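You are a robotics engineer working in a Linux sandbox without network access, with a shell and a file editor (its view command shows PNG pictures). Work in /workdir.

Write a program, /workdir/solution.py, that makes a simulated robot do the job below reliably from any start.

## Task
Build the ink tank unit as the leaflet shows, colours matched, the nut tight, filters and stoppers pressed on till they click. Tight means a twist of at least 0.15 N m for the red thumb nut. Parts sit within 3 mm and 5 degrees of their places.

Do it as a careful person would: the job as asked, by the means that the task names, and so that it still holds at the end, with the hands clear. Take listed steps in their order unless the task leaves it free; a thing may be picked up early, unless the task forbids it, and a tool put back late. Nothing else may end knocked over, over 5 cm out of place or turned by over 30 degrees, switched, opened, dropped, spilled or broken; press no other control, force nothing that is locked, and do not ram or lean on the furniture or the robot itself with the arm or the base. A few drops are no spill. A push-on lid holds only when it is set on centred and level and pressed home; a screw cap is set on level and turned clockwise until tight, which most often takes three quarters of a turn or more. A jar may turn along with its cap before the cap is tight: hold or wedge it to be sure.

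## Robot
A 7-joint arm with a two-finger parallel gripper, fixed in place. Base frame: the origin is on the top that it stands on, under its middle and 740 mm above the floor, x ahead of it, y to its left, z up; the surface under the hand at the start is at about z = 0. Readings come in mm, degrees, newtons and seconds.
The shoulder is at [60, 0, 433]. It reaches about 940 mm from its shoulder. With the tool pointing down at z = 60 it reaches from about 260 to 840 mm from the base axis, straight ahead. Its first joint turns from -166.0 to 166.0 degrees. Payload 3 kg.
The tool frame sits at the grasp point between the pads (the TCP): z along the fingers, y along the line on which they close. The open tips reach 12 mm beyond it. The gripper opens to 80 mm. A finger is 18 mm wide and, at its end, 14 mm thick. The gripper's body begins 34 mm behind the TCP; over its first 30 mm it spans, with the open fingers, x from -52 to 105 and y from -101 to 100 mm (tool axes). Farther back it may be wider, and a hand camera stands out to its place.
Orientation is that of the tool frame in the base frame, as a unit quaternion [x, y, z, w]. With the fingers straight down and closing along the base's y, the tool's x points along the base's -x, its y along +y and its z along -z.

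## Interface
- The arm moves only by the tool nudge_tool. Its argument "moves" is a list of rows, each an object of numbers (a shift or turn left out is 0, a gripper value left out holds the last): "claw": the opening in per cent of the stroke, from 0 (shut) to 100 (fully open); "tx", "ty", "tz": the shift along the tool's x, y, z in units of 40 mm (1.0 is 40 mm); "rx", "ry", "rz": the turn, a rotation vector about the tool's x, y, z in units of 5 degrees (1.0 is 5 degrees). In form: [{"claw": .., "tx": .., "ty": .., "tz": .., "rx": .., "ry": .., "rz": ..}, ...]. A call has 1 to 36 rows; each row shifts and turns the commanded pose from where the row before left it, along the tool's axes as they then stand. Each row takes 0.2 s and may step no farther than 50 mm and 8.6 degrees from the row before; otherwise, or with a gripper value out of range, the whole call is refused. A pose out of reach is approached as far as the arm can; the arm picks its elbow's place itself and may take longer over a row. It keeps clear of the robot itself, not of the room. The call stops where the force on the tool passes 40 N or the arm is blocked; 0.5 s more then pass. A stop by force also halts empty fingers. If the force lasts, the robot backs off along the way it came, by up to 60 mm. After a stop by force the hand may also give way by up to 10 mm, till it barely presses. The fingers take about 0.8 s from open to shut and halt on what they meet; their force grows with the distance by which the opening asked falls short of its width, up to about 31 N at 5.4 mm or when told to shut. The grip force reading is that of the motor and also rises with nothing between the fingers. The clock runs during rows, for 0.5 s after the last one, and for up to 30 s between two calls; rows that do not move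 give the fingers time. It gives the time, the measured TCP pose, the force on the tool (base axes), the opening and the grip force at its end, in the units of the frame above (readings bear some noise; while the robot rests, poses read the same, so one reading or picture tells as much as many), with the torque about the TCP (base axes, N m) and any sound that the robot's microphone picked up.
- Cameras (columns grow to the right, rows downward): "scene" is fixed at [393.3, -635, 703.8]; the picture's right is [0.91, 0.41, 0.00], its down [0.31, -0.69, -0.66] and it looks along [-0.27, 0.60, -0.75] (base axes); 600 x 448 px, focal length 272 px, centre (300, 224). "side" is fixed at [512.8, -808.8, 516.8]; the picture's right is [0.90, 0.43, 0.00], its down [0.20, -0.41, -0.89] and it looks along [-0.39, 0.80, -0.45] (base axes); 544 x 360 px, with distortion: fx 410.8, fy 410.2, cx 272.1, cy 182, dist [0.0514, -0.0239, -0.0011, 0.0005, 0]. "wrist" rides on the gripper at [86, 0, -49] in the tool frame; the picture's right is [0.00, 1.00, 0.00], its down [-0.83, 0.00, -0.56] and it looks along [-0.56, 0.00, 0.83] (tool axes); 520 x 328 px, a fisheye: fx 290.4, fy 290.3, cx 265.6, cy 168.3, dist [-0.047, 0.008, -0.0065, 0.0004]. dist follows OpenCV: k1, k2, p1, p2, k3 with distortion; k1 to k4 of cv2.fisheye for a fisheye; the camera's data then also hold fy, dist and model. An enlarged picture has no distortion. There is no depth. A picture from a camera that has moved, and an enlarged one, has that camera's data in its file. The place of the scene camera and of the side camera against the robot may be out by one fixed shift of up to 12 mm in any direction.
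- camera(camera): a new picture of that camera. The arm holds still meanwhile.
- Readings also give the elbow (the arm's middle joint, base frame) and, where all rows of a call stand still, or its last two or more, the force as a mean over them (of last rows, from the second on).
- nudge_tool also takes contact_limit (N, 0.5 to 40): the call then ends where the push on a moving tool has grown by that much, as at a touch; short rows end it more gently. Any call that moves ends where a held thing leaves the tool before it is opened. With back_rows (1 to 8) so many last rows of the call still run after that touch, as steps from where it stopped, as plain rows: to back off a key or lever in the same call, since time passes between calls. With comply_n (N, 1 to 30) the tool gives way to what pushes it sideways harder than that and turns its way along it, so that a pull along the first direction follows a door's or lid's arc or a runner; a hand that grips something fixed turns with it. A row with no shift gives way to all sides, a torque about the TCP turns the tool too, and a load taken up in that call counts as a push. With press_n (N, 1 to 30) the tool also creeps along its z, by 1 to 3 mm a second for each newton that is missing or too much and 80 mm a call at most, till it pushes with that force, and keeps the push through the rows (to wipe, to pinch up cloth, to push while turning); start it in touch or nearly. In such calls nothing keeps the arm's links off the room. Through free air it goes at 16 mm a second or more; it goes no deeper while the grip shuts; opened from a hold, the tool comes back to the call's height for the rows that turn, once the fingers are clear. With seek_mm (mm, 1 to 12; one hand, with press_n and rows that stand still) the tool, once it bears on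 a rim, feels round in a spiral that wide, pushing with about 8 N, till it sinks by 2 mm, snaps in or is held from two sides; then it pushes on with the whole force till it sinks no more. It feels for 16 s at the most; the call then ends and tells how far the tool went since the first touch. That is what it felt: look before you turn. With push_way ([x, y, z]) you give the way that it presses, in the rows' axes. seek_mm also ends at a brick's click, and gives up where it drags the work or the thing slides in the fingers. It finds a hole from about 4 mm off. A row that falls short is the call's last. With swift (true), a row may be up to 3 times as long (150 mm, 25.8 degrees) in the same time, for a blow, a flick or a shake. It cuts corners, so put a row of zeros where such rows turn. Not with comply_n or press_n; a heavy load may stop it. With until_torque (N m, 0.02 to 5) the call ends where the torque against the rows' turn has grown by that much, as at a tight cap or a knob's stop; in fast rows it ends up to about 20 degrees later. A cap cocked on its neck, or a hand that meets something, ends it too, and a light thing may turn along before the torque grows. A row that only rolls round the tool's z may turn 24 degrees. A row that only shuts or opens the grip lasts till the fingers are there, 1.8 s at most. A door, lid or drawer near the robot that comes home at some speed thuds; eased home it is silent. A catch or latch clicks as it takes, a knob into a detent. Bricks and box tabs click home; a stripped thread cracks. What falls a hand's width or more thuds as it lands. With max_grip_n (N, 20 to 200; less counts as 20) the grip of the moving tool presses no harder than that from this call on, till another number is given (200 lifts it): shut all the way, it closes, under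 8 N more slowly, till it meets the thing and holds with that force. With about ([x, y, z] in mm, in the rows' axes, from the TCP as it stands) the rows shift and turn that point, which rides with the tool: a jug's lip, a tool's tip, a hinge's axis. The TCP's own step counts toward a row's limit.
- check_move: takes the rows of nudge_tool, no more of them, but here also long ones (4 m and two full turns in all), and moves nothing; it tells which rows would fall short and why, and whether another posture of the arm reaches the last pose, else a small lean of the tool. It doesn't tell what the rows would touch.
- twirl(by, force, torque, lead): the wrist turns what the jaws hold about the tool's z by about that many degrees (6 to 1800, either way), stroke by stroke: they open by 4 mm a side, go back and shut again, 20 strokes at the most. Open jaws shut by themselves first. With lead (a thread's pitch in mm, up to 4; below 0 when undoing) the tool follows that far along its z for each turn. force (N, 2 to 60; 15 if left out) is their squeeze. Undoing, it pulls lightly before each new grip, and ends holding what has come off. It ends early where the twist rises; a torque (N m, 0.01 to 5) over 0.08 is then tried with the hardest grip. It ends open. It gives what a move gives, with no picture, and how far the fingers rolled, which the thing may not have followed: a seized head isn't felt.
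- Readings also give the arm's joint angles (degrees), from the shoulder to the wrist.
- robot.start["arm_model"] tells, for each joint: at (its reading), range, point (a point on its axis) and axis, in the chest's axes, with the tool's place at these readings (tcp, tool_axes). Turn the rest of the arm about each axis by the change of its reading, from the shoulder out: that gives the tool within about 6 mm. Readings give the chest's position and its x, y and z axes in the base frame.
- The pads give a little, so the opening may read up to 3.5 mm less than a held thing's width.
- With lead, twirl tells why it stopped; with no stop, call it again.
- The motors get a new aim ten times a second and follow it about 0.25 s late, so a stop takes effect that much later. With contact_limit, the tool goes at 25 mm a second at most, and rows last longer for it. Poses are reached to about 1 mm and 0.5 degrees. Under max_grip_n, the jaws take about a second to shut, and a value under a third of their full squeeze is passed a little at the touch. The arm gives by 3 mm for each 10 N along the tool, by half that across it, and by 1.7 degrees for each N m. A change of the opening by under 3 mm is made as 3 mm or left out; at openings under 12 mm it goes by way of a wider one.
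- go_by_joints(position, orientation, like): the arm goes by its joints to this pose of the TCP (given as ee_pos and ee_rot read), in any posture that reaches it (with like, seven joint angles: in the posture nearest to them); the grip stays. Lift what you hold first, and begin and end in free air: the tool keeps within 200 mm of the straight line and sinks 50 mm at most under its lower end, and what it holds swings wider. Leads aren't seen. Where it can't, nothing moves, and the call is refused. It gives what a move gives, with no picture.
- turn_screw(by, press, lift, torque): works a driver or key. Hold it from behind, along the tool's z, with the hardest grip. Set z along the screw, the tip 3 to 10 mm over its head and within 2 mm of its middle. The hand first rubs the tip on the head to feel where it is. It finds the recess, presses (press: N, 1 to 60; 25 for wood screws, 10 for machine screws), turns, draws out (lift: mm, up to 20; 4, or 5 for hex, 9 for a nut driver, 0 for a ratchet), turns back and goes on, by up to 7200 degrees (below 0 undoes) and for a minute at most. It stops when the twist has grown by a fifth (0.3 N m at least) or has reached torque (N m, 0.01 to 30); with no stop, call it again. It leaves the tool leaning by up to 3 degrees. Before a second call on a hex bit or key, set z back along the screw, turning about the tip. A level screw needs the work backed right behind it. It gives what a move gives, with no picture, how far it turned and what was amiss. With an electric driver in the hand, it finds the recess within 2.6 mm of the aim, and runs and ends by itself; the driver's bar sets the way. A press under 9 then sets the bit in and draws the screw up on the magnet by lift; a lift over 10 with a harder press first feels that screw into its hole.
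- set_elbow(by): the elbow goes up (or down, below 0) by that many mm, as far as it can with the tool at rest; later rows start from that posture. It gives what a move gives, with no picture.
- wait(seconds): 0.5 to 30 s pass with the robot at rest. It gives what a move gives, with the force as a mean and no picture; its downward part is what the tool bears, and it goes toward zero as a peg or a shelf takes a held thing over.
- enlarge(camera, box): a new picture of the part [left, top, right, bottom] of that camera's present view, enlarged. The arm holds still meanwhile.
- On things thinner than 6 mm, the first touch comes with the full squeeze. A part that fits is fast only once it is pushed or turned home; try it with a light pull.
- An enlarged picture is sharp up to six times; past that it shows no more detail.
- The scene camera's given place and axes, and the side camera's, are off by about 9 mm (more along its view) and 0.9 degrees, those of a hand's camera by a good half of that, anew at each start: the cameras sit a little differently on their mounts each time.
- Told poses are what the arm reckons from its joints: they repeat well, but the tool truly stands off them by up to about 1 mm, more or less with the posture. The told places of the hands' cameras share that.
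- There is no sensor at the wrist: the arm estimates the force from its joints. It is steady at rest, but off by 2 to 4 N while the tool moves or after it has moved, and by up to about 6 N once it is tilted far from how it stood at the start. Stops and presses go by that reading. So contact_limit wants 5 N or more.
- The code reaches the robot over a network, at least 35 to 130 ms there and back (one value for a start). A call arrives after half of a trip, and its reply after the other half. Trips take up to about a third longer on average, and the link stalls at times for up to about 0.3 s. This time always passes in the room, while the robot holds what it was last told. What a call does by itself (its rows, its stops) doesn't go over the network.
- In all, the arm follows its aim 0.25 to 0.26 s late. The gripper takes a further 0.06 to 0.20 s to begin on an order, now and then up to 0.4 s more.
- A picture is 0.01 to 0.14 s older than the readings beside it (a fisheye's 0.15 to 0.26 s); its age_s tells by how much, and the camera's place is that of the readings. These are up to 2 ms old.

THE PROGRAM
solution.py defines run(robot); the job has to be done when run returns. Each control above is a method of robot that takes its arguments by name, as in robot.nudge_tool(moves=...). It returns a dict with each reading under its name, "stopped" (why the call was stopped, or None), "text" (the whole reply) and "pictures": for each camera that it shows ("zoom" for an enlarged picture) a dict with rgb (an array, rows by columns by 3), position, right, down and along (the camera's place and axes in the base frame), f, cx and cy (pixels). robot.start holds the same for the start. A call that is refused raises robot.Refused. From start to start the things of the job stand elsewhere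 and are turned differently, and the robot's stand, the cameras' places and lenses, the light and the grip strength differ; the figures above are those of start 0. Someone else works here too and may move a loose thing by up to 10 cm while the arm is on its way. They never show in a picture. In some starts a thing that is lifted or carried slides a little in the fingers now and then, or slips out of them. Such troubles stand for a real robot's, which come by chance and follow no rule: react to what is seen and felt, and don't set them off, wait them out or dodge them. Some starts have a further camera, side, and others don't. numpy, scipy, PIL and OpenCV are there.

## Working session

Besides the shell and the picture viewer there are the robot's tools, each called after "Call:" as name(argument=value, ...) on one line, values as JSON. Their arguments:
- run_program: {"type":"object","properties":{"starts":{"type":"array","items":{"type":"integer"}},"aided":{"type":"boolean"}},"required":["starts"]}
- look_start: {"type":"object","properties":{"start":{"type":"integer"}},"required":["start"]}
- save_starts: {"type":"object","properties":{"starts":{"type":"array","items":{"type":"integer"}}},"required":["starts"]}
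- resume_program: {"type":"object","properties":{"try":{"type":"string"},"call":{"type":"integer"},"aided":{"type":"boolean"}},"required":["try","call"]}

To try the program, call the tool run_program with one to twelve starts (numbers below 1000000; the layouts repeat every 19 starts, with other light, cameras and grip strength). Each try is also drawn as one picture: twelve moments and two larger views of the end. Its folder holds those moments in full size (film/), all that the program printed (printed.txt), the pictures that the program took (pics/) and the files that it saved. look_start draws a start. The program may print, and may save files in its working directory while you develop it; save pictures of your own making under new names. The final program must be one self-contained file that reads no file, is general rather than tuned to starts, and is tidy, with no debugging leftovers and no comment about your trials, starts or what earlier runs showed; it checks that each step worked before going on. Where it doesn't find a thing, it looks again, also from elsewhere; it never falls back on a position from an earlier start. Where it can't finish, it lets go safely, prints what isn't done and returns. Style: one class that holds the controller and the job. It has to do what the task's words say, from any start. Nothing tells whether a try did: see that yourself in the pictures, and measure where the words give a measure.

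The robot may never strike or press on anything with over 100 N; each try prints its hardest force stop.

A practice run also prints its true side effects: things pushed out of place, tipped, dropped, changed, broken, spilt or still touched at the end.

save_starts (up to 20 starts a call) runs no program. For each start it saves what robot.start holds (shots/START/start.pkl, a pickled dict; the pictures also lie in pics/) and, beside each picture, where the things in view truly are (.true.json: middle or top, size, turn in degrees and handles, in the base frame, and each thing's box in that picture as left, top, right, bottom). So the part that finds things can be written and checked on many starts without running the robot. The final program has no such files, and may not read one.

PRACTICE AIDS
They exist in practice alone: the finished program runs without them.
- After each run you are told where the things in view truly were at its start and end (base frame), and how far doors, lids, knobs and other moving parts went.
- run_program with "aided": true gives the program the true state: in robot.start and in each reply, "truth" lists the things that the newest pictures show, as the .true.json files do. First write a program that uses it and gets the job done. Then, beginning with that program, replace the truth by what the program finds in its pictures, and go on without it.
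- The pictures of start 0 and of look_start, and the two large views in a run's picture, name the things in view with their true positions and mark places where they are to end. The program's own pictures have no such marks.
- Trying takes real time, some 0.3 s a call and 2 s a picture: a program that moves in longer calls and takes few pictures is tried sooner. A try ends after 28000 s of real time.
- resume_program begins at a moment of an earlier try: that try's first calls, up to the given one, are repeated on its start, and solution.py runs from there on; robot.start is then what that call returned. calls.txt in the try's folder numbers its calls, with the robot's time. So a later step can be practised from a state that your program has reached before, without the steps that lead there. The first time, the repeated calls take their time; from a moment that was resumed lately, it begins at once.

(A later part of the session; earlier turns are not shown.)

```bash
cd /workdir; cat src/c_motion.py
```

```text
class InkUnitBuilder:
    """The controller (kinematics, planning, moves, sight) and the job."""

    def __init__(self, robot):
        self.robot = robot
        names = [("holder", "holder", "magenta"), ("leaflet", "leaflet", None),
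                 ("fittings tray", "rack", "wood"), ("tank tray", "tray", "wood")]
        names += [(f"{colour} tank", "tank", colour) for colour in COLOURS] + [("thumb nut", "nut", "red")]
        names += [(f"{colour} {kind}", kind, colour) for kind in ("filter", "stopper") for colour in COLOURS]
        self.things = {name: SimpleNamespace(name=name, kind=kind, colour=colour, pose=None, grip=None, width=None,
                                             doubt=5.0, tries=0, failed=[], begun=False, seated=False)
                       for name, kind, colour in names + [("clamp bar", "bar", None)]}
        self.holder, self.leaflet = self.things["holder"], self.things["leaflet"]
        self.trays = [thing for thing in self.things.values() if thing.colour == "wood"]
        self.held, self.clicked, self.known_ground, self.home = None, False, None, None
        self.note(robot.start)
        self.lens = robot.start["pictures"]["wrist"]
        self.camera = np.linalg.inv(self.tool) @ eye_of(self.lens)
        self.mount = np.zeros(6)
        model = robot.start["arm_model"]
        chest = np.array(robot.start["chest position"], float)
        self.zero, self.limits = np.array(model["at"]), np.array(model["range"])
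        self.pivots, self.axes = np.array(model["point"]) + chest, unit(model["axis"])
        self.zero_tool = pose(np.array(model["tcp"]) + chest)
        self.zero_tool[:3, :3] = Rotation.from_matrix(np.array(model["tool_axes"]).T).as_matrix()

    def note(self, reply):
        """Keeps the readings of a reply. A hard knock or a loss ends whatever was being done."""
        self.tool = pose(reply["ee_pos"])
        self.tool[:3, :3] = Rotation.from_quat(reply["ee_rot"]).as_matrix()
        self.joints = np.array(reply["joint angles"], float)
        self.gap = reply["finger_gap"]
        self.clicked |= "snap" in str(reply.get("heard"))
        if any(words in str(reply.get("stopped")) for words in ("passed its limit", "left the tool")):
            raise RuntimeError(reply["stopped"].split(";")[0])
        return reply

    # ------------------------------------------------------------------ kinematics

    def forward(self, joints):
        """Tool poses, joint pivots and joint axes for rows of joint angles."""
        moved = np.tile(np.eye(4), (len(joints), 1, 1))
        pivots, axes = [], []
        for angles, pivot, axis in zip((joints - self.zero).T, self.pivots, self.axes):
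            pivots.append(moved[:, :3, :3] @ pivot + moved[:, :3, 3])
            axes.append(moved[:, :3, :3] @ axis)
            step = np.tile(np.eye(4), (len(joints), 1, 1))
            step[:, :3, :3] = turns(axis, angles)
            step[:, :3, 3] = pivot - step[:, :3, :3] @ pivot
            moved = moved @ step
        return moved @ self.zero_tool, np.stack(pivots, 1), np.stack(axes, 1)

    def follow(self, goals, seeds):
        """Joint angles near the seeds for tool poses, and which of the poses they reach."""
        goals = np.array(goals)
        joints = np.array(np.broadcast_to(seeds, (len(goals), 7)), float)
        for _ in range(25):
            tools, pivots, axes = self.forward(joints)
            miss = np.hstack([(goals[:, :3, 3] - tools[:, :3, 3]) / 250,
                              np.radians(turn_of(goals @ np.linalg.inv(tools)))])
            if np.abs(miss).max() < 1e-4:
                break
            jacobian = np.concatenate([np.cross(axes, tools[:, None, :3, 3] - pivots) / 250, axes], 2)
            normal = jacobian.transpose(0, 2, 1) @ jacobian + 2e-4 * np.eye(6)
            step = np.degrees(jacobian @ np.linalg.solve(normal, miss[..., None]))[..., 0]
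            joints += step / np.maximum(1, np.abs(step).max(axis=1, keepdims=True) / 15)
            joints = np.clip(joints, self.limits[:, 0] + 1, self.limits[:, 1] - 1)
        return joints, np.linalg.norm(miss, axis=1) < 0.003

    def solutions(self, goals):
        """For each tool pose a row of postures that reach it, spread over the last joint's range, with costs."""
        shoulder, elbow, wrist, flange = self.pivots[[1, 3, 5, 6]]
        axes, moved = self.axes, (np.array(goals) @ np.linalg.inv(self.zero_tool))[:, None]
        roll = np.arange(self.limits[6, 0] + 8, self.limits[6, 1] - 7, 6.0) - self.zero[6]
        turn = moved[..., :3, :3] @ turns(axes[6], -roll)
        reach = turned(moved[..., :3, :3], flange) + moved[..., :3, 3] + turned(turn, wrist - flange) - shoulder
        fore, upper = wrist - elbow, shoulder - elbow
        cosine = (fore @ fore + upper @ upper - np.sum(reach * reach, -1)) / (2 * np.linalg.norm(fore) * np.linalg.norm(upper))
        folded = angle_about(axes[3], fore, upper)
        bend = folded - np.sign(folded) * np.degrees(np.arccos(np.where(np.abs(cosine) < 0.99, cosine, np.nan)))
        found = []
        for wrist_branch in (1, -1):
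            twist, tilt = two_angles(axes[4], axes[5], -turned(np.swapaxes(turn, -1, -2), reach),
                                     turned(turns(axes[3], -bend), upper) - fore, wrist_branch)
            rest = turn @ turns(axes[5], -tilt) @ turns(axes[4], -twist) @ turns(axes[3], -bend)
            for shoulder_branch in (1, -1):
                pan, lean = two_angles(axes[0], axes[1], axes[2], turned(rest, axes[2]), shoulder_branch)
                swivel = angle_about(axes[2], axes[1], turned(turns(axes[1], -lean) @ turns(axes[0], -pan) @ rest, axes[1]))
                found.append(np.stack([pan, lean, swivel, bend, twist, tilt, roll + 0 * pan], -1))
        middle = self.limits.mean(axis=1)
        joints = (np.concatenate(found, 1) + self.zero - middle + 180) % 360 - 180 + middle
        room = self.room(joints)
        costs = (np.sum(12 / np.maximum(room, 1), -1) + (joints[..., 2] / 45) ** 2 + (joints[..., 4] / 90) ** 2
                 + np.maximum(-joints[..., 1] - 20, 0) / 5 + np.maximum(joints[..., 4] - 90, 0) / 10)
        allowed = (room.min(axis=-1) > 3.5) & (np.abs(joints[..., 2]) < 85) & (joints[..., 1] > -35)
        return joints, np.where(allowed, costs, np.inf)

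    def room(self, joints):
        """How far joints are from their limits."""
        return np.minimum(joints - self.limits[:, 0], self.limits[:, 1] - joints)

    def postures(self, tools, boxes, rise=0.0):
        """The best posture at `rise` above each tool pose from which the arm can come down to it, and its cost."""
        low, costs = self.solutions(tools)
        high, high_costs = self.solutions(raised(tools, rise)) if rise else (low, costs)
        costs = np.maximum(costs, high_costs) + np.nan_to_num(np.abs(high - low).max(axis=-1), nan=np.inf) ** 2 / 900
        row, some = np.nonzero(costs < np.minimum(costs.min(axis=1, keepdims=True) + 2.5, 1e3))
        gaps = np.minimum(self.arm_clearance(low[row, some], boxes), self.arm_clearance(high[row, some], boxes))
        total = np.full(costs.shape, np.inf)
        total[row, some] = np.where(gaps > 0, costs[row, some] + 10 / np.maximum(gaps, 1), np.inf)
        return high[np.arange(len(high)), total.argmin(axis=1)], total.min(axis=1)

    # ------------------------------------------------------------------ clearance

    @staticmethod
    def solids(kind, frame, pad=0.0):
        """The boxes that a thing of this kind fills; with the leaflet go the wall behind it and the cupboard above."""
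        if kind in TURNED:
            return [b for radius, foot, top, _, _ in TURNED[kind] for b in drum(radius, foot, top, frame, pad)]
        if kind == "bar":
            return [box(-np.array(BAR_HALF), BAR_HALF, frame, pad)]
        if kind == "tank":
            (x, y), top = TANK_HALF, TANK_HEIGHT + PORT_HEIGHT
            return [box((-x, -y, 0), (x, y, TANK_HEIGHT), frame, pad),
                    box((-3, PORT_Y["filter"] - 3, TANK_HEIGHT), (3, PORT_Y["filter"] + 3, top), frame, pad),
                    *drum(7.5, TANK_HEIGHT, top, frame @ pose((0, PORT_Y["stopper"], 0)), pad)]
        if kind in ("tray", "rack"):
            blocks, cylinders = woodwork(kind)
            return [box(*block, frame, pad) for block in blocks] + [
                b for x, y, radius, top in cylinders for b in drum(radius, 0, top, frame @ pose((x, y, 0)), pad)]
        if kind == "holder":
            return [box((-115, -45, 0), (115, 45, BAY_FLOOR), frame, pad),
                    box((-101, -28.5, 0), (101, 28.5, BAY_RIM), frame, pad),
                    box((-5, -5, 0), (5, 5, POST_TOP), frame, pad), box((-3, -3, 0), (3, 3, STUD_TOP), frame, pad)]
        slope = np.degrees(np.arctan2(LEAFLET_TOP, LEAFLET_RUN))
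        half, length = LEAFLET_WIDTH / 2, np.hypot(LEAFLET_RUN, LEAFLET_TOP)
        return [box((-half, 0, -110), (half, length, 0), frame @ pose(turn=(slope, 0, 0)), pad + 6),
                box((-2000, LEAFLET_DEPTH - 20, -100), (2000, 1000, 2000), frame),
                box((-2000, LEAFLET_DEPTH - 400, CUPBOARD), (2000, 1000, 2000), frame)]

    def obstacles(self, *ignored):
        """The boxes of the robot's stand and of all things but the ignored and the held one."""
        boxes = [box((-212, -142, 62), (147, 217, 102)), box((-100, -95, 100), (100, 95, 125)),
                 box((-220, 120, 100), (-120, 220, 1500)), *drum(125, 0, 62),
                 *drum(86, 100, 300, pose(self.pivots[0] * (1, 1, 0))),
                 *drum(95, 300, 490, pose(self.pivots[0] * (1, 1, 0)))]
        for thing in self.things.values():
            if thing.pose is not None and thing is not self.held and all(thing is not i for i in ignored):
                boxes += self.solids(thing.kind, thing.pose, thing.doubt)
        return boxes

    def floors(self):
        """The boxes of the table and of the trays' floors."""
        return [box((-3000, -3000, -500), (3000, 3000, 0))] + [
            box((*np.negative(TRAY_HALF), -9), (*TRAY_HALF, TRAY_FLOOR - TABLE), tray.pose)
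            for tray in self.trays if tray.pose is not None]

    def floor_at(self, point):
        return TRAY_FLOOR if any(tray.pose is not None and np.all(np.abs(carry(np.linalg.inv(tray.pose), point)[:2]) < TRAY_HALF)
                                 for tray in self.trays) else TABLE

    @staticmethod
    def hand_boxes(opening, closed=None):
        """The hand's boxes, with a margin on all but the fingers, which may sweep to `closed`."""
        inner, outer = (opening if closed is None else closed) / 2, opening / 2
        boxes = [box((-19, -101, -60), (19, 101, -34), pad=2), box((-26, -101, -80), (26, 101, -48), pad=2),
                 box((-32, -104, -140), (32, 104, -66), pad=3), box((-52, -18, -76), (-20, 18, -42), pad=2),
                 box((-17, -16, -26), (17, 16, 1), pose((86, 0, -49), (0, -34, 0)), 4),
                 box((20, -8, -100), (90, 8, -66), pad=3), box((-48, -48, -262), (48, 48, -100), pad=6)]
        for side in (1, -1):
            boxes += [box((-8.7, side * inner, -6), (8.7, side * (outer + 14.2), FINGER_TIP)),
                      box((-9.5, side * (inner + 6), -14), (9.5, side * (outer + 19), -6)),
                      box((-10.5, side * (inner + 6), -34), (10.5, side * (outer + 26), -14))]
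        return boxes

    def clearance(self, tools, boxes, opening, closed=None, load=(), most=25.0):
        """Least gap between the boxes and the hand with its load, for each tool pose."""
        parts = self.hand_boxes(opening, closed) + list(load)
        frames = np.reshape(tools, (-1, 1, 4, 4)) @ np.array([part[0] for part in parts])
        return box_gaps(frames, np.array([part[1] for part in parts]), boxes, most)

    def arm_clearance(self, joints, boxes):
        """Least gap between the boxes and the forearm, which bulges to one side at the wrist, for each posture."""
        _, pivots, axes = self.forward(joints)
        frames = np.tile(np.eye(4), (len(joints), 1, 1, 1))
        frames[:, 0, :3, :3] = np.stack([np.cross(axes[:, 5], axes[:, 4]), axes[:, 5], axes[:, 4]], 2)
        frames[:, 0, :3, 3] = pivots[:, 5] + 38 * axes[:, 5] - 75 * axes[:, 4]
        return box_gaps(frames, np.array([(52.0, 94.0, 126.0)]), boxes + self.floors(), 25.0)

    def load(self):
        """The held thing's boxes in the tool's frame."""
        return self.solids(self.held.kind, self.held.grip, 1.0) if self.held else []

    # ------------------------------------------------------------------ moves

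    def rows(self, goal, step=30.0, turn=6.0, start=None):
        """Rows that lead straight to the goal."""
        change = np.linalg.inv(self.tool if start is None else start) @ goal
        shift, twist = change[:3, 3], turn_of(change)
        count = int(np.ceil(max(np.linalg.norm(shift) / step, np.linalg.norm(twist) / turn, 1e-6)))
        rows = []
        for done in range(count):
            local = pose(turn=twist * done / count)[:3, :3].T @ shift
            values = np.concatenate([local / 40, twist / 5]) / count
            rows.append(dict(zip(("tx", "ty", "tz", "rx", "ry", "rz"), values.tolist())))
        return rows

    def nudge(self, rows, **options):
        for first in range(0, len(rows), 36):
            reply = self.note(self.robot.nudge_tool(moves=rows[first:first + 36], **options))
            if reply["stopped"]:
                break
        return reply

    def line(self, goal, step=30.0):
        if self.nudge(self.rows(goal, step))["stopped"]:
            raise RuntimeError("the arm was held up")

    def rest(self):
        self.note(self.robot.wait(seconds=0.5))

    def set_opening(self, opening):
        self.nudge([{"claw": float(np.clip(opening / 0.8, 0, 100))}])

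    def go(self, joints):
        if not self.travel(joints):
            raise RuntimeError("I find no clear way for the arm")

    def path_gaps(self, stations, boxes):
        """Gaps along straight joint moves through the stations."""
        path = []
        for first, second in zip(stations, stations[1:]):
            ends = self.forward(np.array([first, second]))[0][:, :3, 3]
            count = 3 + int(np.abs(second - first).max() / 6 + np.linalg.norm(ends[1] - ends[0]) / 20)
            path.append(np.linspace(first, second, count))
        path = np.vstack(path)
        return np.minimum(self.clearance(self.forward(path)[0], boxes, self.gap, load=self.load()),
                          self.arm_clearance(path, boxes))

    def route(self, joints):
        """Stations of a clear way by the joints from here to there, or None."""
        boxes = self.obstacles() + self.floors()
        ends = np.array([self.joints, joints])
        tools = self.forward(ends)[0]
        ways = [[]]
        for height in (150, 200, 260, 330, 400):
            lifts = [raised(tool, max(0.0, height - tool[2, 3])) for tool in tools]
            above, reached = self.follow(lifts, ends)
            for side in np.flatnonzero(~reached):
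                lifts[side][:2, 3] = self.pivots[0, :2] + 450 * unit(lifts[side][:2, 3] - self.pivots[0, :2])
                above[side] = self.follow([lifts[side]], ends[side])[0][0]
            between = np.array([0, -10, 0, 145, 0, 45, 0]) + above.mean(axis=0) * (1, 0, 0, 0, 0, 0, 1)
            between[0] += above[:, 2].mean()
            ways += [[above[0]], [above[1]], list(above), [above[0], between, above[1]]]
        best, best_gap = None, 0.0
        for way in ways:
            stations = [ends[0], *way, ends[1]]
            gaps = self.path_gaps(stations, boxes)
            count = np.arange(len(gaps))
            wanted = np.minimum(np.minimum(gaps[0] - 1 + 2 * count, gaps[-1] - 1 + 2 * count[::-1]), 25)
            if np.all(gaps >= wanted):
                return stations
            least = np.min(gaps - np.minimum(wanted, min(gaps[0], gaps[-1], 9) - 1.5))
            if least > best_gap:
                best, best_gap = stations, least
        return best

    def hop(self, joints, halvings=3):
        """One straight move by the joints, made in halves if it is refused. Tells whether it got there."""
        goal = self.forward(joints[None])[0][0]
        try:
            reply = self.note(self.robot.go_by_joints(
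                position=goal[:3, 3].tolist(), like=joints.tolist(),
                orientation=Rotation.from_matrix(goal[:3, :3]).as_quat().tolist()))
        except self.robot.Refused:
            return halvings > 0 and all(self.hop(end, halvings - 1) for end in ((self.joints + joints) / 2, joints))
        if reply["stopped"]:
            raise RuntimeError("the arm was held up")
        return True

    def travel(self, joints):
        """Goes by the joints to a posture, round all known things. Tells whether it got there."""
        stations = self.route(joints)
        if stations is None:
            return False
        for first, second in zip(stations, stations[1:]):
            hops = int(np.ceil(np.max((np.abs(second - first) - 0.5) / (50, 50, 50, 50, 50, 50, 100 if self.held else 400))))
            if not all(self.hop(end) for end in np.linspace(first, second, hops + 1)[1:]):
                return False
        return True
```

```bash
cd /workdir; cat src/d_look.py src/e_sight.py
```

```text
    # ------------------------------------------------------------------ pictures

    def look(self, target, span):
        """An enlarged picture from the hand's camera that covers `span` round the target."""
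        self.rest()
        lens, local = self.lens, carry(np.linalg.inv(self.tool @ self.camera), target)
        angle = np.arctan2(np.linalg.norm(local[:2]), local[2])
        radius = lens["f"] * angle * (1 + np.dot(lens["dist"], angle ** np.arange(2, 9, 2)))
        size = np.array(lens["rgb"].shape[1::-1])
        half = np.clip(lens["f"] * np.arctan2(span / 2, np.linalg.norm(local)), size[0] / 12, size[1] / 2)
        middle = np.clip((lens["cx"], lens["cy"]) + radius * unit(local[:2]), half, size - half)
        window = [int(round(value)) for value in (*(middle - half), *(middle + half))]
        picture = self.robot.enlarge(camera="wrist", box=window)["pictures"]["zoom"]
        hand = [(self.tool @ frame, half + 1) for frame, half in self.hand_boxes(self.gap)[-6:]]
        logs = np.log(cv2.GaussianBlur(picture["rgb"].astype(np.float32), (0, 0), 0.8) + 12)
        return self.settle_eye(SimpleNamespace(logs=logs, blurred={}, told=eye_of(picture), tool=self.tool, hand=hand,
                                               f=picture["f"], centre=np.array((picture["cx"], picture["cy"])) - 0.5))

    def face(self, target, distance, slants, unlike=(), ignored=(), towards=None):
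        """Takes the camera to a clear view of the target, at one of the slants from the vertical.

        It shuns the lines of sight of the views `unlike` and favours the heading `towards`. Tells whether it got there.
        """
        tools, eyes = [], []
        for yaw, (slant, aside) in product(range(0, 360, 20), slants):
            tool = hand_pose((0, 0, 0), yaw, CAMERA_SLANT - slant - aside)
            eye = tool @ self.camera @ pose(turn=(aside, 0, 0))
            tools.append(pose(target - carry(eye, (0, 0, distance))) @ tool)
            eyes.append(target - distance * eye[:3, 2])
        tools, boxes = np.array(tools), self.obstacles()
        sights = unit(target - np.array(eyes))
        joints, costs = self.postures(tools, boxes)
        costs += np.abs(joints - self.joints) @ (2, 1, 1, 1, 1, 1, 0.5) / 100
        costs[self.clearance(tools, boxes + self.floors(), self.gap, load=self.load()) < 15] = np.inf
        around, screens = target + 10 * np.array([(0, 0, 0), (1, 0, 0), (-1, 0, 0), (0, 1, 0), (0, -1, 0)]), self.screens(*ignored)
        costs += [20 * hidden(eye, around, screens).mean() for eye in eyes]
        for view in unlike:
            apart = np.degrees(np.arccos(np.clip(sights @ unit(target - view.told[:3, 3]), -1, 1)))
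            costs += np.maximum(45 - apart, 0) / 3
        if towards is not None:
            costs += 6 * (1 - unit(sights[:, :2]) @ unit(towards[:2]))
        return any(costs[index] < np.inf and self.travel(joints[index]) for index in np.argsort(costs)[:6])

    def screens(self, *ignored):
        """The boxes that may hide a thing from the camera."""
        boxes = self.obstacles(*ignored)
        if all(thing is not self.held for thing in ignored):
            boxes += [(self.tool @ frame, half) for frame, half in self.load()]
        return boxes

    # ------------------------------------------------------------------ sight

    def settle_eye(self, view):
        """Places a view's camera by what is known of its mount."""
        origin = view.tool @ pose(self.camera[:3, 3])
        view.eye = origin @ pose(self.mount[:3], self.mount[3:]) @ np.linalg.inv(origin) @ view.told
        return view

    @staticmethod
    def middle(thing, frame=None):
        return carry(thing.pose if frame is None else frame, (0, 0, MIDDLE[thing.kind]))

    def riders(self, thing):
        """The parts that move with a thing: for the holder, all that sit in the unit."""
        return [part for part in self.things.values() if thing is self.holder and part.begun and part is not self.held]

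    def place(self, thing, frame, doubt=None):
        """Notes where a thing is, and how far out that may be."""
        for part in self.riders(thing):
            part.pose = frame @ np.linalg.inv(thing.pose) @ part.pose
        thing.pose, thing.doubt = frame, thing.doubt if doubt is None else doubt

    @staticmethod
    def seen_outline(view, members, frame, spacing, shift=(0, 0)):
        """The part of some joined things' outline that lies in the picture and behind nothing."""
        found = []
        for thing, offset, screens in members:
            contour = outline(view, thing, frame @ offset, spacing)
            contour.pixels = contour.pixels + shift
            seen = in_picture(view, contour.pixels)
            seen[seen] = ~hidden(view.eye[:3, 3], contour.places[seen], screens + view.hand)
            found.append({key: value[seen] for key, value in vars(contour).items()})
        return SimpleNamespace(**{key: np.concatenate([part[key] for part in found]) for key in found[0]})

    def fit(self, thing, guess, views, search, spread=None, axes=None, slop=0.5, mount=None):
        """Fits a thing's outline to the edges in the views, starting up to `search` off.

        `spread` tells how far it may shift and turn from the guess along `axes`, and `slop` how far each picture
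        may be off. With `mount`, a mean and an information matrix, the camera's mount is fitted as well.
        Gives the pose, the share of the outline that was found, the evidence for it and the new `mount`.
        """
        middle, grain = self.middle(thing, guess), GRAIN[thing.kind]
        group = [(thing, np.eye(4))] + [(part, np.linalg.inv(thing.pose) @ part.pose) for part in self.riders(thing)]
        around = self.screens(thing, *self.riders(thing))
        members = [(part, offset, around + [block for other, place in group if other is not part
                                            for block in self.solids(other.kind, guess @ place, other.doubt)])
                   for part, offset in group if part is thing or part.seated]
        axes = pose(middle) if axes is None else axes
        tilt = 20 if thing.kind in TURNED else 0.1 if thing.kind in ("holder", "leaflet") else 1
        spread = (20, 20, 0.5 if thing is self.holder else 4, tilt, tilt, 20) if spread is None else spread
        shown, scales, shifts = [], [], []
        for view in views:
            scale = view.f / np.linalg.norm(middle - view.eye[:3, 3])
            contour = self.seen_outline(view, members, guess, min(8 / scale, 1.2 * grain))
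            if len(contour.tones) >= 12:
                steps = np.arange(-(2 * search // grain), 2 * search // grain + 1) * grain / 2
                grid = np.array(list(product(steps, steps)))
                agreement = contrasts(view, contour, grid * scale, max(1.2, grain / 2 * scale))
                shown.append(view)
                scales.append(scale)
                shifts.append(grid[np.argmax(agreement - 0.03 * np.linalg.norm(grid, axis=1) / max(search, 1))])
        state = np.concatenate([np.zeros(6), self.mount, np.ravel(shifts)])
        mean, prior = np.zeros(len(state)), np.diag(np.concatenate([spread, np.ones(6), np.full(2 * len(shown), slop)]) ** -2.0)
        mean[6:12], prior[6:12, 6:12] = (self.mount, 1e12 * np.eye(6)) if mount is None else mount
        frame = guess
        for reach in grain * np.array((1.2, 1.0, 0.8, 0.6, 0.45, 0.3, 0.2, 0.2)):
            normal, pull, hits = prior.copy(), prior @ (mean - state), np.zeros(0)
            for index, (view, scale) in enumerate(zip(shown, scales)):
                own = slice(12 + 2 * index, 14 + 2 * index)
                contour = self.seen_outline(view, members, frame, min(6 / scale, 1.2 * grain), state[own] * scale)
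                if not len(contour.tones):
                    continue
                misses, strengths = edges(view, contour, max(2.0, reach * scale))
                rays = contour.places - view.eye[:3, 3]
                depths = (rays @ view.eye[:3, 2])[:, None]
                sideways = contour.normals @ view.eye[:3, :2].T
                slopes = view.f / depths * (sideways - np.sum(sideways * rays, 1, keepdims=True) / depths * view.eye[:3, 2])
                rows = np.zeros((len(rays), len(state)))
                rows[:, 0:3] = slopes @ axes[:3, :3]
                rows[:, 3:6] = np.radians(np.cross(contour.places - carry(axes, state[:3]), slopes) @ axes[:3, :3])
                rows[:, 6:9] = -slopes @ view.tool[:3, :3]
                rows[:, 9:12] = -np.radians(np.cross(rays, slopes) @ view.tool[:3, :3])
                rows[:, own] = contour.normals * scale
                weights = strengths / (1 + (misses / max(0.6, reach * scale / 3)) ** 2) / (1 + (0.3 * scale) ** 2)
                normal += rows.T @ (rows * weights[:, None])
                pull += rows.T @ (misses * weights)
                hits = np.append(hits, strengths * np.exp(-0.5 * (misses / max(0.8, 0.12 * grain * scale)) ** 2))
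            state += np.linalg.solve(normal, pull)
            frame = axes @ pose(state[:3], state[3:6]) @ np.linalg.inv(axes) @ guess
            if mount is not None:
                self.mount = state[6:12].copy()
                shown = [self.settle_eye(view) for view in shown]
        if thing.kind in TURNED:
            frame = pose(self.middle(thing, frame) - middle) @ swung(guess, guess[:3, 2], frame[:3, 2], middle)
        share = hits.sum() / (len(hits) + 4) - 0.02 * np.sum((state[12:] / slop) ** 2) / max(2 * len(shown), 1)
        return SimpleNamespace(pose=frame, share=share, evidence=(share - 0.4) * np.sqrt(len(hits)), views=len(shown),
                               mount=(state[6:12], np.linalg.inv(np.linalg.inv(normal)[6:12, 6:12])))

    @staticmethod
    def attitudes(kind, fallen, floor):
        """The poses in which a thing may rest on a floor, with its middle over the origin."""
        lying, step = (0, 90, 0), YAW_STEP.get(kind, 20)
        if kind == "nut":
            rests = [((0, 0, 0), 7.5, 1)] + [(lying, 12, 180)] * fallen
        elif kind in TURNED:
            rests = [(lying, 8, 360), ((0, 0, 0), MIDDLE[kind], 1), ((0, 180, 0), TURNED[kind][-1][2] - MIDDLE[kind], 1)]
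        elif kind == "tank":
            sides = [((0, way, 0), TANK_HALF[0], 360) for way in (90, -90)] + [((way, 0, 0), TANK_HALF[1], 360) for way in (90, -90)]
            rests = [((0, 0, 0), MIDDLE[kind], 360)] + sides * fallen
        elif kind == "bar":
            rests = [((0, 0, 0), WOOD_TOP - 1, 180)] + [((0, 0, 0), BAR_HALF[2], 180)] * fallen
        else:
            rests = [((0, 0, 0), MIDDLE[kind] - floor, 360)]
        return [pose((0, 0, height + floor), (0, 0, yaw)) @ pose(turn=turn) @ pose((0, 0, -MIDDLE[kind]))
                for turn, height, span in rests for yaw in range(0, span, step)]

    def guesses(self, thing, view, near, radius, fallen):
        """Poses on the floor within a radius of a place at which the thing's outline agrees with the view, each with how well."""
        grain, screens, found = GRAIN[thing.kind], self.screens(thing, *self.riders(thing)) + view.hand, []
        eye, size = view.eye[:3, 3], np.array(view.logs.shape[1::-1])
        attitudes = self.attitudes(thing.kind, fallen, max(near[2], TRAY_FLOOR / 2))
        anchor, shifted = np.array((0, 0, MIDDLE[thing.kind])), thing is self.holder and thing.pose is not None
        if shifted:
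            attitudes, radius = [turn for turn in attitudes if turn[:3, 0] @ thing.pose[:3, 0] > 0.7], min(radius, 130)
        elif thing.kind in ANCHOR:
            anchor = np.array(ANCHOR[thing.kind])
        height = carry(attitudes[0], anchor)[2]
        scale = view.f / np.linalg.norm(on_plane(view, view.centre, height) - eye)
        pixels = np.array(list(product(*(np.arange(2, end - 2, max(1.5, grain * scale)) for end in size))))
        logs = view.logs[pixels[:, 1].astype(int), pixels[:, 0].astype(int)]
        likely = toned(logs, thing.colour) > 0.15 if thing.colour in HUES else np.abs(chroma(logs)) < 0.3
        if shifted or thing.kind == "tank" and radius < 50:
            likely[:] = True
        if thing.colour not in HUES and thing.kind != "leaflet" and radius >= 50:
            span, sift, least = {"tank": (50, cv2.MORPH_GRADIENT, 0.3),
                                 "bar": (24, cv2.MORPH_TOPHAT, 0.2)}.get(thing.kind, (30, cv2.MORPH_BLACKHAT, 0.1))
            relief = cv2.morphologyEx(toned(view.logs, "white"), sift, np.ones((int(scale * span) | 1,) * 2, np.uint8))
            likely &= relief[pixels[:, 1].astype(int), pixels[:, 0].astype(int)] > least
        spots = on_plane(view, pixels, height)
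        likely &= np.linalg.norm(spots[:, :2] - near[:2], axis=1) < radius
        likely[likely] = ~hidden(eye, spots[likely], screens)
        pixels, spots = pixels[likely], spots[likely]
        cells = np.round((spots[:, :2] - near[:2]) / (60 * grain ** 0.3)) @ (1, 1000)
        for cell in set(cells):
            some, best = cells == cell, []
            for attitude in attitudes:
                placed = carry(attitude, anchor)
                frame = pose(on_plane(view, pixels[some].mean(axis=0), placed[2]) - placed) @ attitude
                contour = outline(view, thing, frame, 2 * grain)
                agreement = contrasts(view, contour, pixels[some] - pixels[some].mean(axis=0), max(1.2, 0.8 * grain * scale))
                top = np.argmax(agreement)
                best.append((agreement[top], pose(on_plane(view, pixels[some][top], placed[2]) - placed) @ attitude))
            found += sorted(best, key=lambda guess: -guess[0])[:12]
        return found

    def polished(self, thing, view, guess):
        """A guess, turned and shifted a little on its floor to where it agrees best with the view."""
        middle, grain = self.middle(thing, guess), GRAIN[thing.kind]
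        pixel, depth = project(view, middle)
        step = grain / 2 * view.f / depth
        shifts = step * np.array(list(product(range(-6, 7), repeat=2)))
        frames = [pose(middle, (0, 0, yaw)) @ pose(-middle) @ guess for yaw in np.linspace(-1, 1, 5) * YAW_STEP.get(thing.kind, 20)]
        agreement = np.array([contrasts(view, outline(view, thing, frame, grain), shifts, max(1.2, step)) for frame in frames])
        turn, shift = np.unravel_index(agreement.argmax(), agreement.shape)
        return pose(on_plane(view, pixel + shifts[shift], middle[2]) - middle) @ frames[turn]

    def possible(self, thing, frames):
        """Which poses of a thing keep out of the stand and of the things whose places are sure."""
        if thing.kind in ("holder", "leaflet"):
            return np.ones(len(frames), bool)
        unsure = [other for other in self.things.values() if other.doubt > (1 if other.colour == "black" else 4)]
        middle, half = self.solids(thing.kind, np.eye(4))[-1 if thing.kind == "stopper" else 0]
        return box_gaps(np.reshape(frames, (-1, 1, 4, 4)) @ middle, half[None], self.screens(thing, *unsure), 1.0) > -8

    def sightings(self, thing, views, near, radius, fallen=False, tries=9, slop=1.0):
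        """Fits of a thing that is sought in the views within a radius of a place on a floor, the best first."""
        guesses = [(*guess, view) for view in views for guess in self.guesses(thing, view, near, radius, fallen)]
        guesses.sort(key=lambda guess: -guess[0])
        tried, fits, size = [], [], 8 * GRAIN[thing.kind]
        for _, guess, view in compress(guesses, self.possible(thing, [guess[1] for guess in guesses])):
            beside = [other for other in tried if np.linalg.norm(self.middle(thing, guess) - self.middle(thing, other)) < size]
            alike = [np.linalg.norm(turn_of(np.linalg.inv(guess) @ other)) < 35 for other in beside]
            if len(tried) < tries and not any(alike) and (len(beside) < 3 or radius < 50):
                tried.append(guess)
                fits.append(self.fit(thing, self.polished(thing, view, guess), views, 5 + 2 * slop, slop=slop))
        if fits and thing.kind == "tank":
            for step in (90, 180):
                best = best_of(fits).pose
                fits += [self.fit(thing, frame, views, 5, slop=slop) for frame in spun(best, step)]
        fits = compress(fits, self.possible(thing, [fit.pose for fit in fits]))
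        return sorted((fit for fit in fits if fit.views), key=lambda fit: -fit.evidence)

    def find_trays(self, views):
        """Finds the trays by laying the plan of their rim over a chart of all thin wooden things in the views."""
        corner, chart, plans = self.holder.pose[:2, 3] - 720, np.zeros((480, 480), np.float32), []
        spots = np.dstack([*np.meshgrid(*(corner[:, None] + 3 * np.arange(480))), np.full(chart.shape, WOOD_TOP)])
        for view in views:
            wood = cv2.morphologyEx(toned(view.logs, "wood"), cv2.MORPH_TOPHAT, np.ones((15, 15), np.uint8))
            wood = cv2.dilate(wood.clip(max=0.06), np.ones((3, 3), np.uint8))
            chart = np.maximum(chart, cv2.remap(wood, project(view, spots)[0].astype(np.float32), None, cv2.INTER_LINEAR))
        rim = (np.array(TRAY_HALF) - TRAY_RIM / 2) * ((1, 1), (1, -1), (-1, -1), (-1, 1))
        for yaw in range(180):
            loop = (rim @ pose(turn=(0, 0, yaw))[:2, :2].T / 3 + 72).round().astype(np.int32)
            plans.append(cv2.matchTemplate(chart, cv2.polylines(np.zeros((145, 145), np.float32), [loop], True, 1), cv2.TM_CCORR))
        scores, places = np.array(plans), []
        for tray in self.trays:
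            yaw, row, column = np.unravel_index(scores.argmax(), scores.shape)
            places.append(spun(pose((*spots[row + 72, column + 72, :2], 0), (0, 0, yaw)), 180))
            scores[:, max(row - 70, 0):row + 70, max(column - 70, 0):column + 70] = 0
            tray.pose = None
        pairs = [[best_of(self.fit(tray, frame, views, 3, (5, 5, 0.1, 0.02, 0.02, 2), slop=1.0) for frame in frames)
                  for tray, frames in zip(self.trays, order)] for order in (places, places[::-1])]
        for tray, fit in zip(self.trays, max(pairs, key=lambda pair: pair[0].evidence + pair[1].evidence)):
            if fit.share < SEEN - 0.1:
                raise RuntimeError(f"I don't find the {tray.name}")
            self.place(tray, raised(fit.pose, -fit.pose[2, 3]), 1.0)
```

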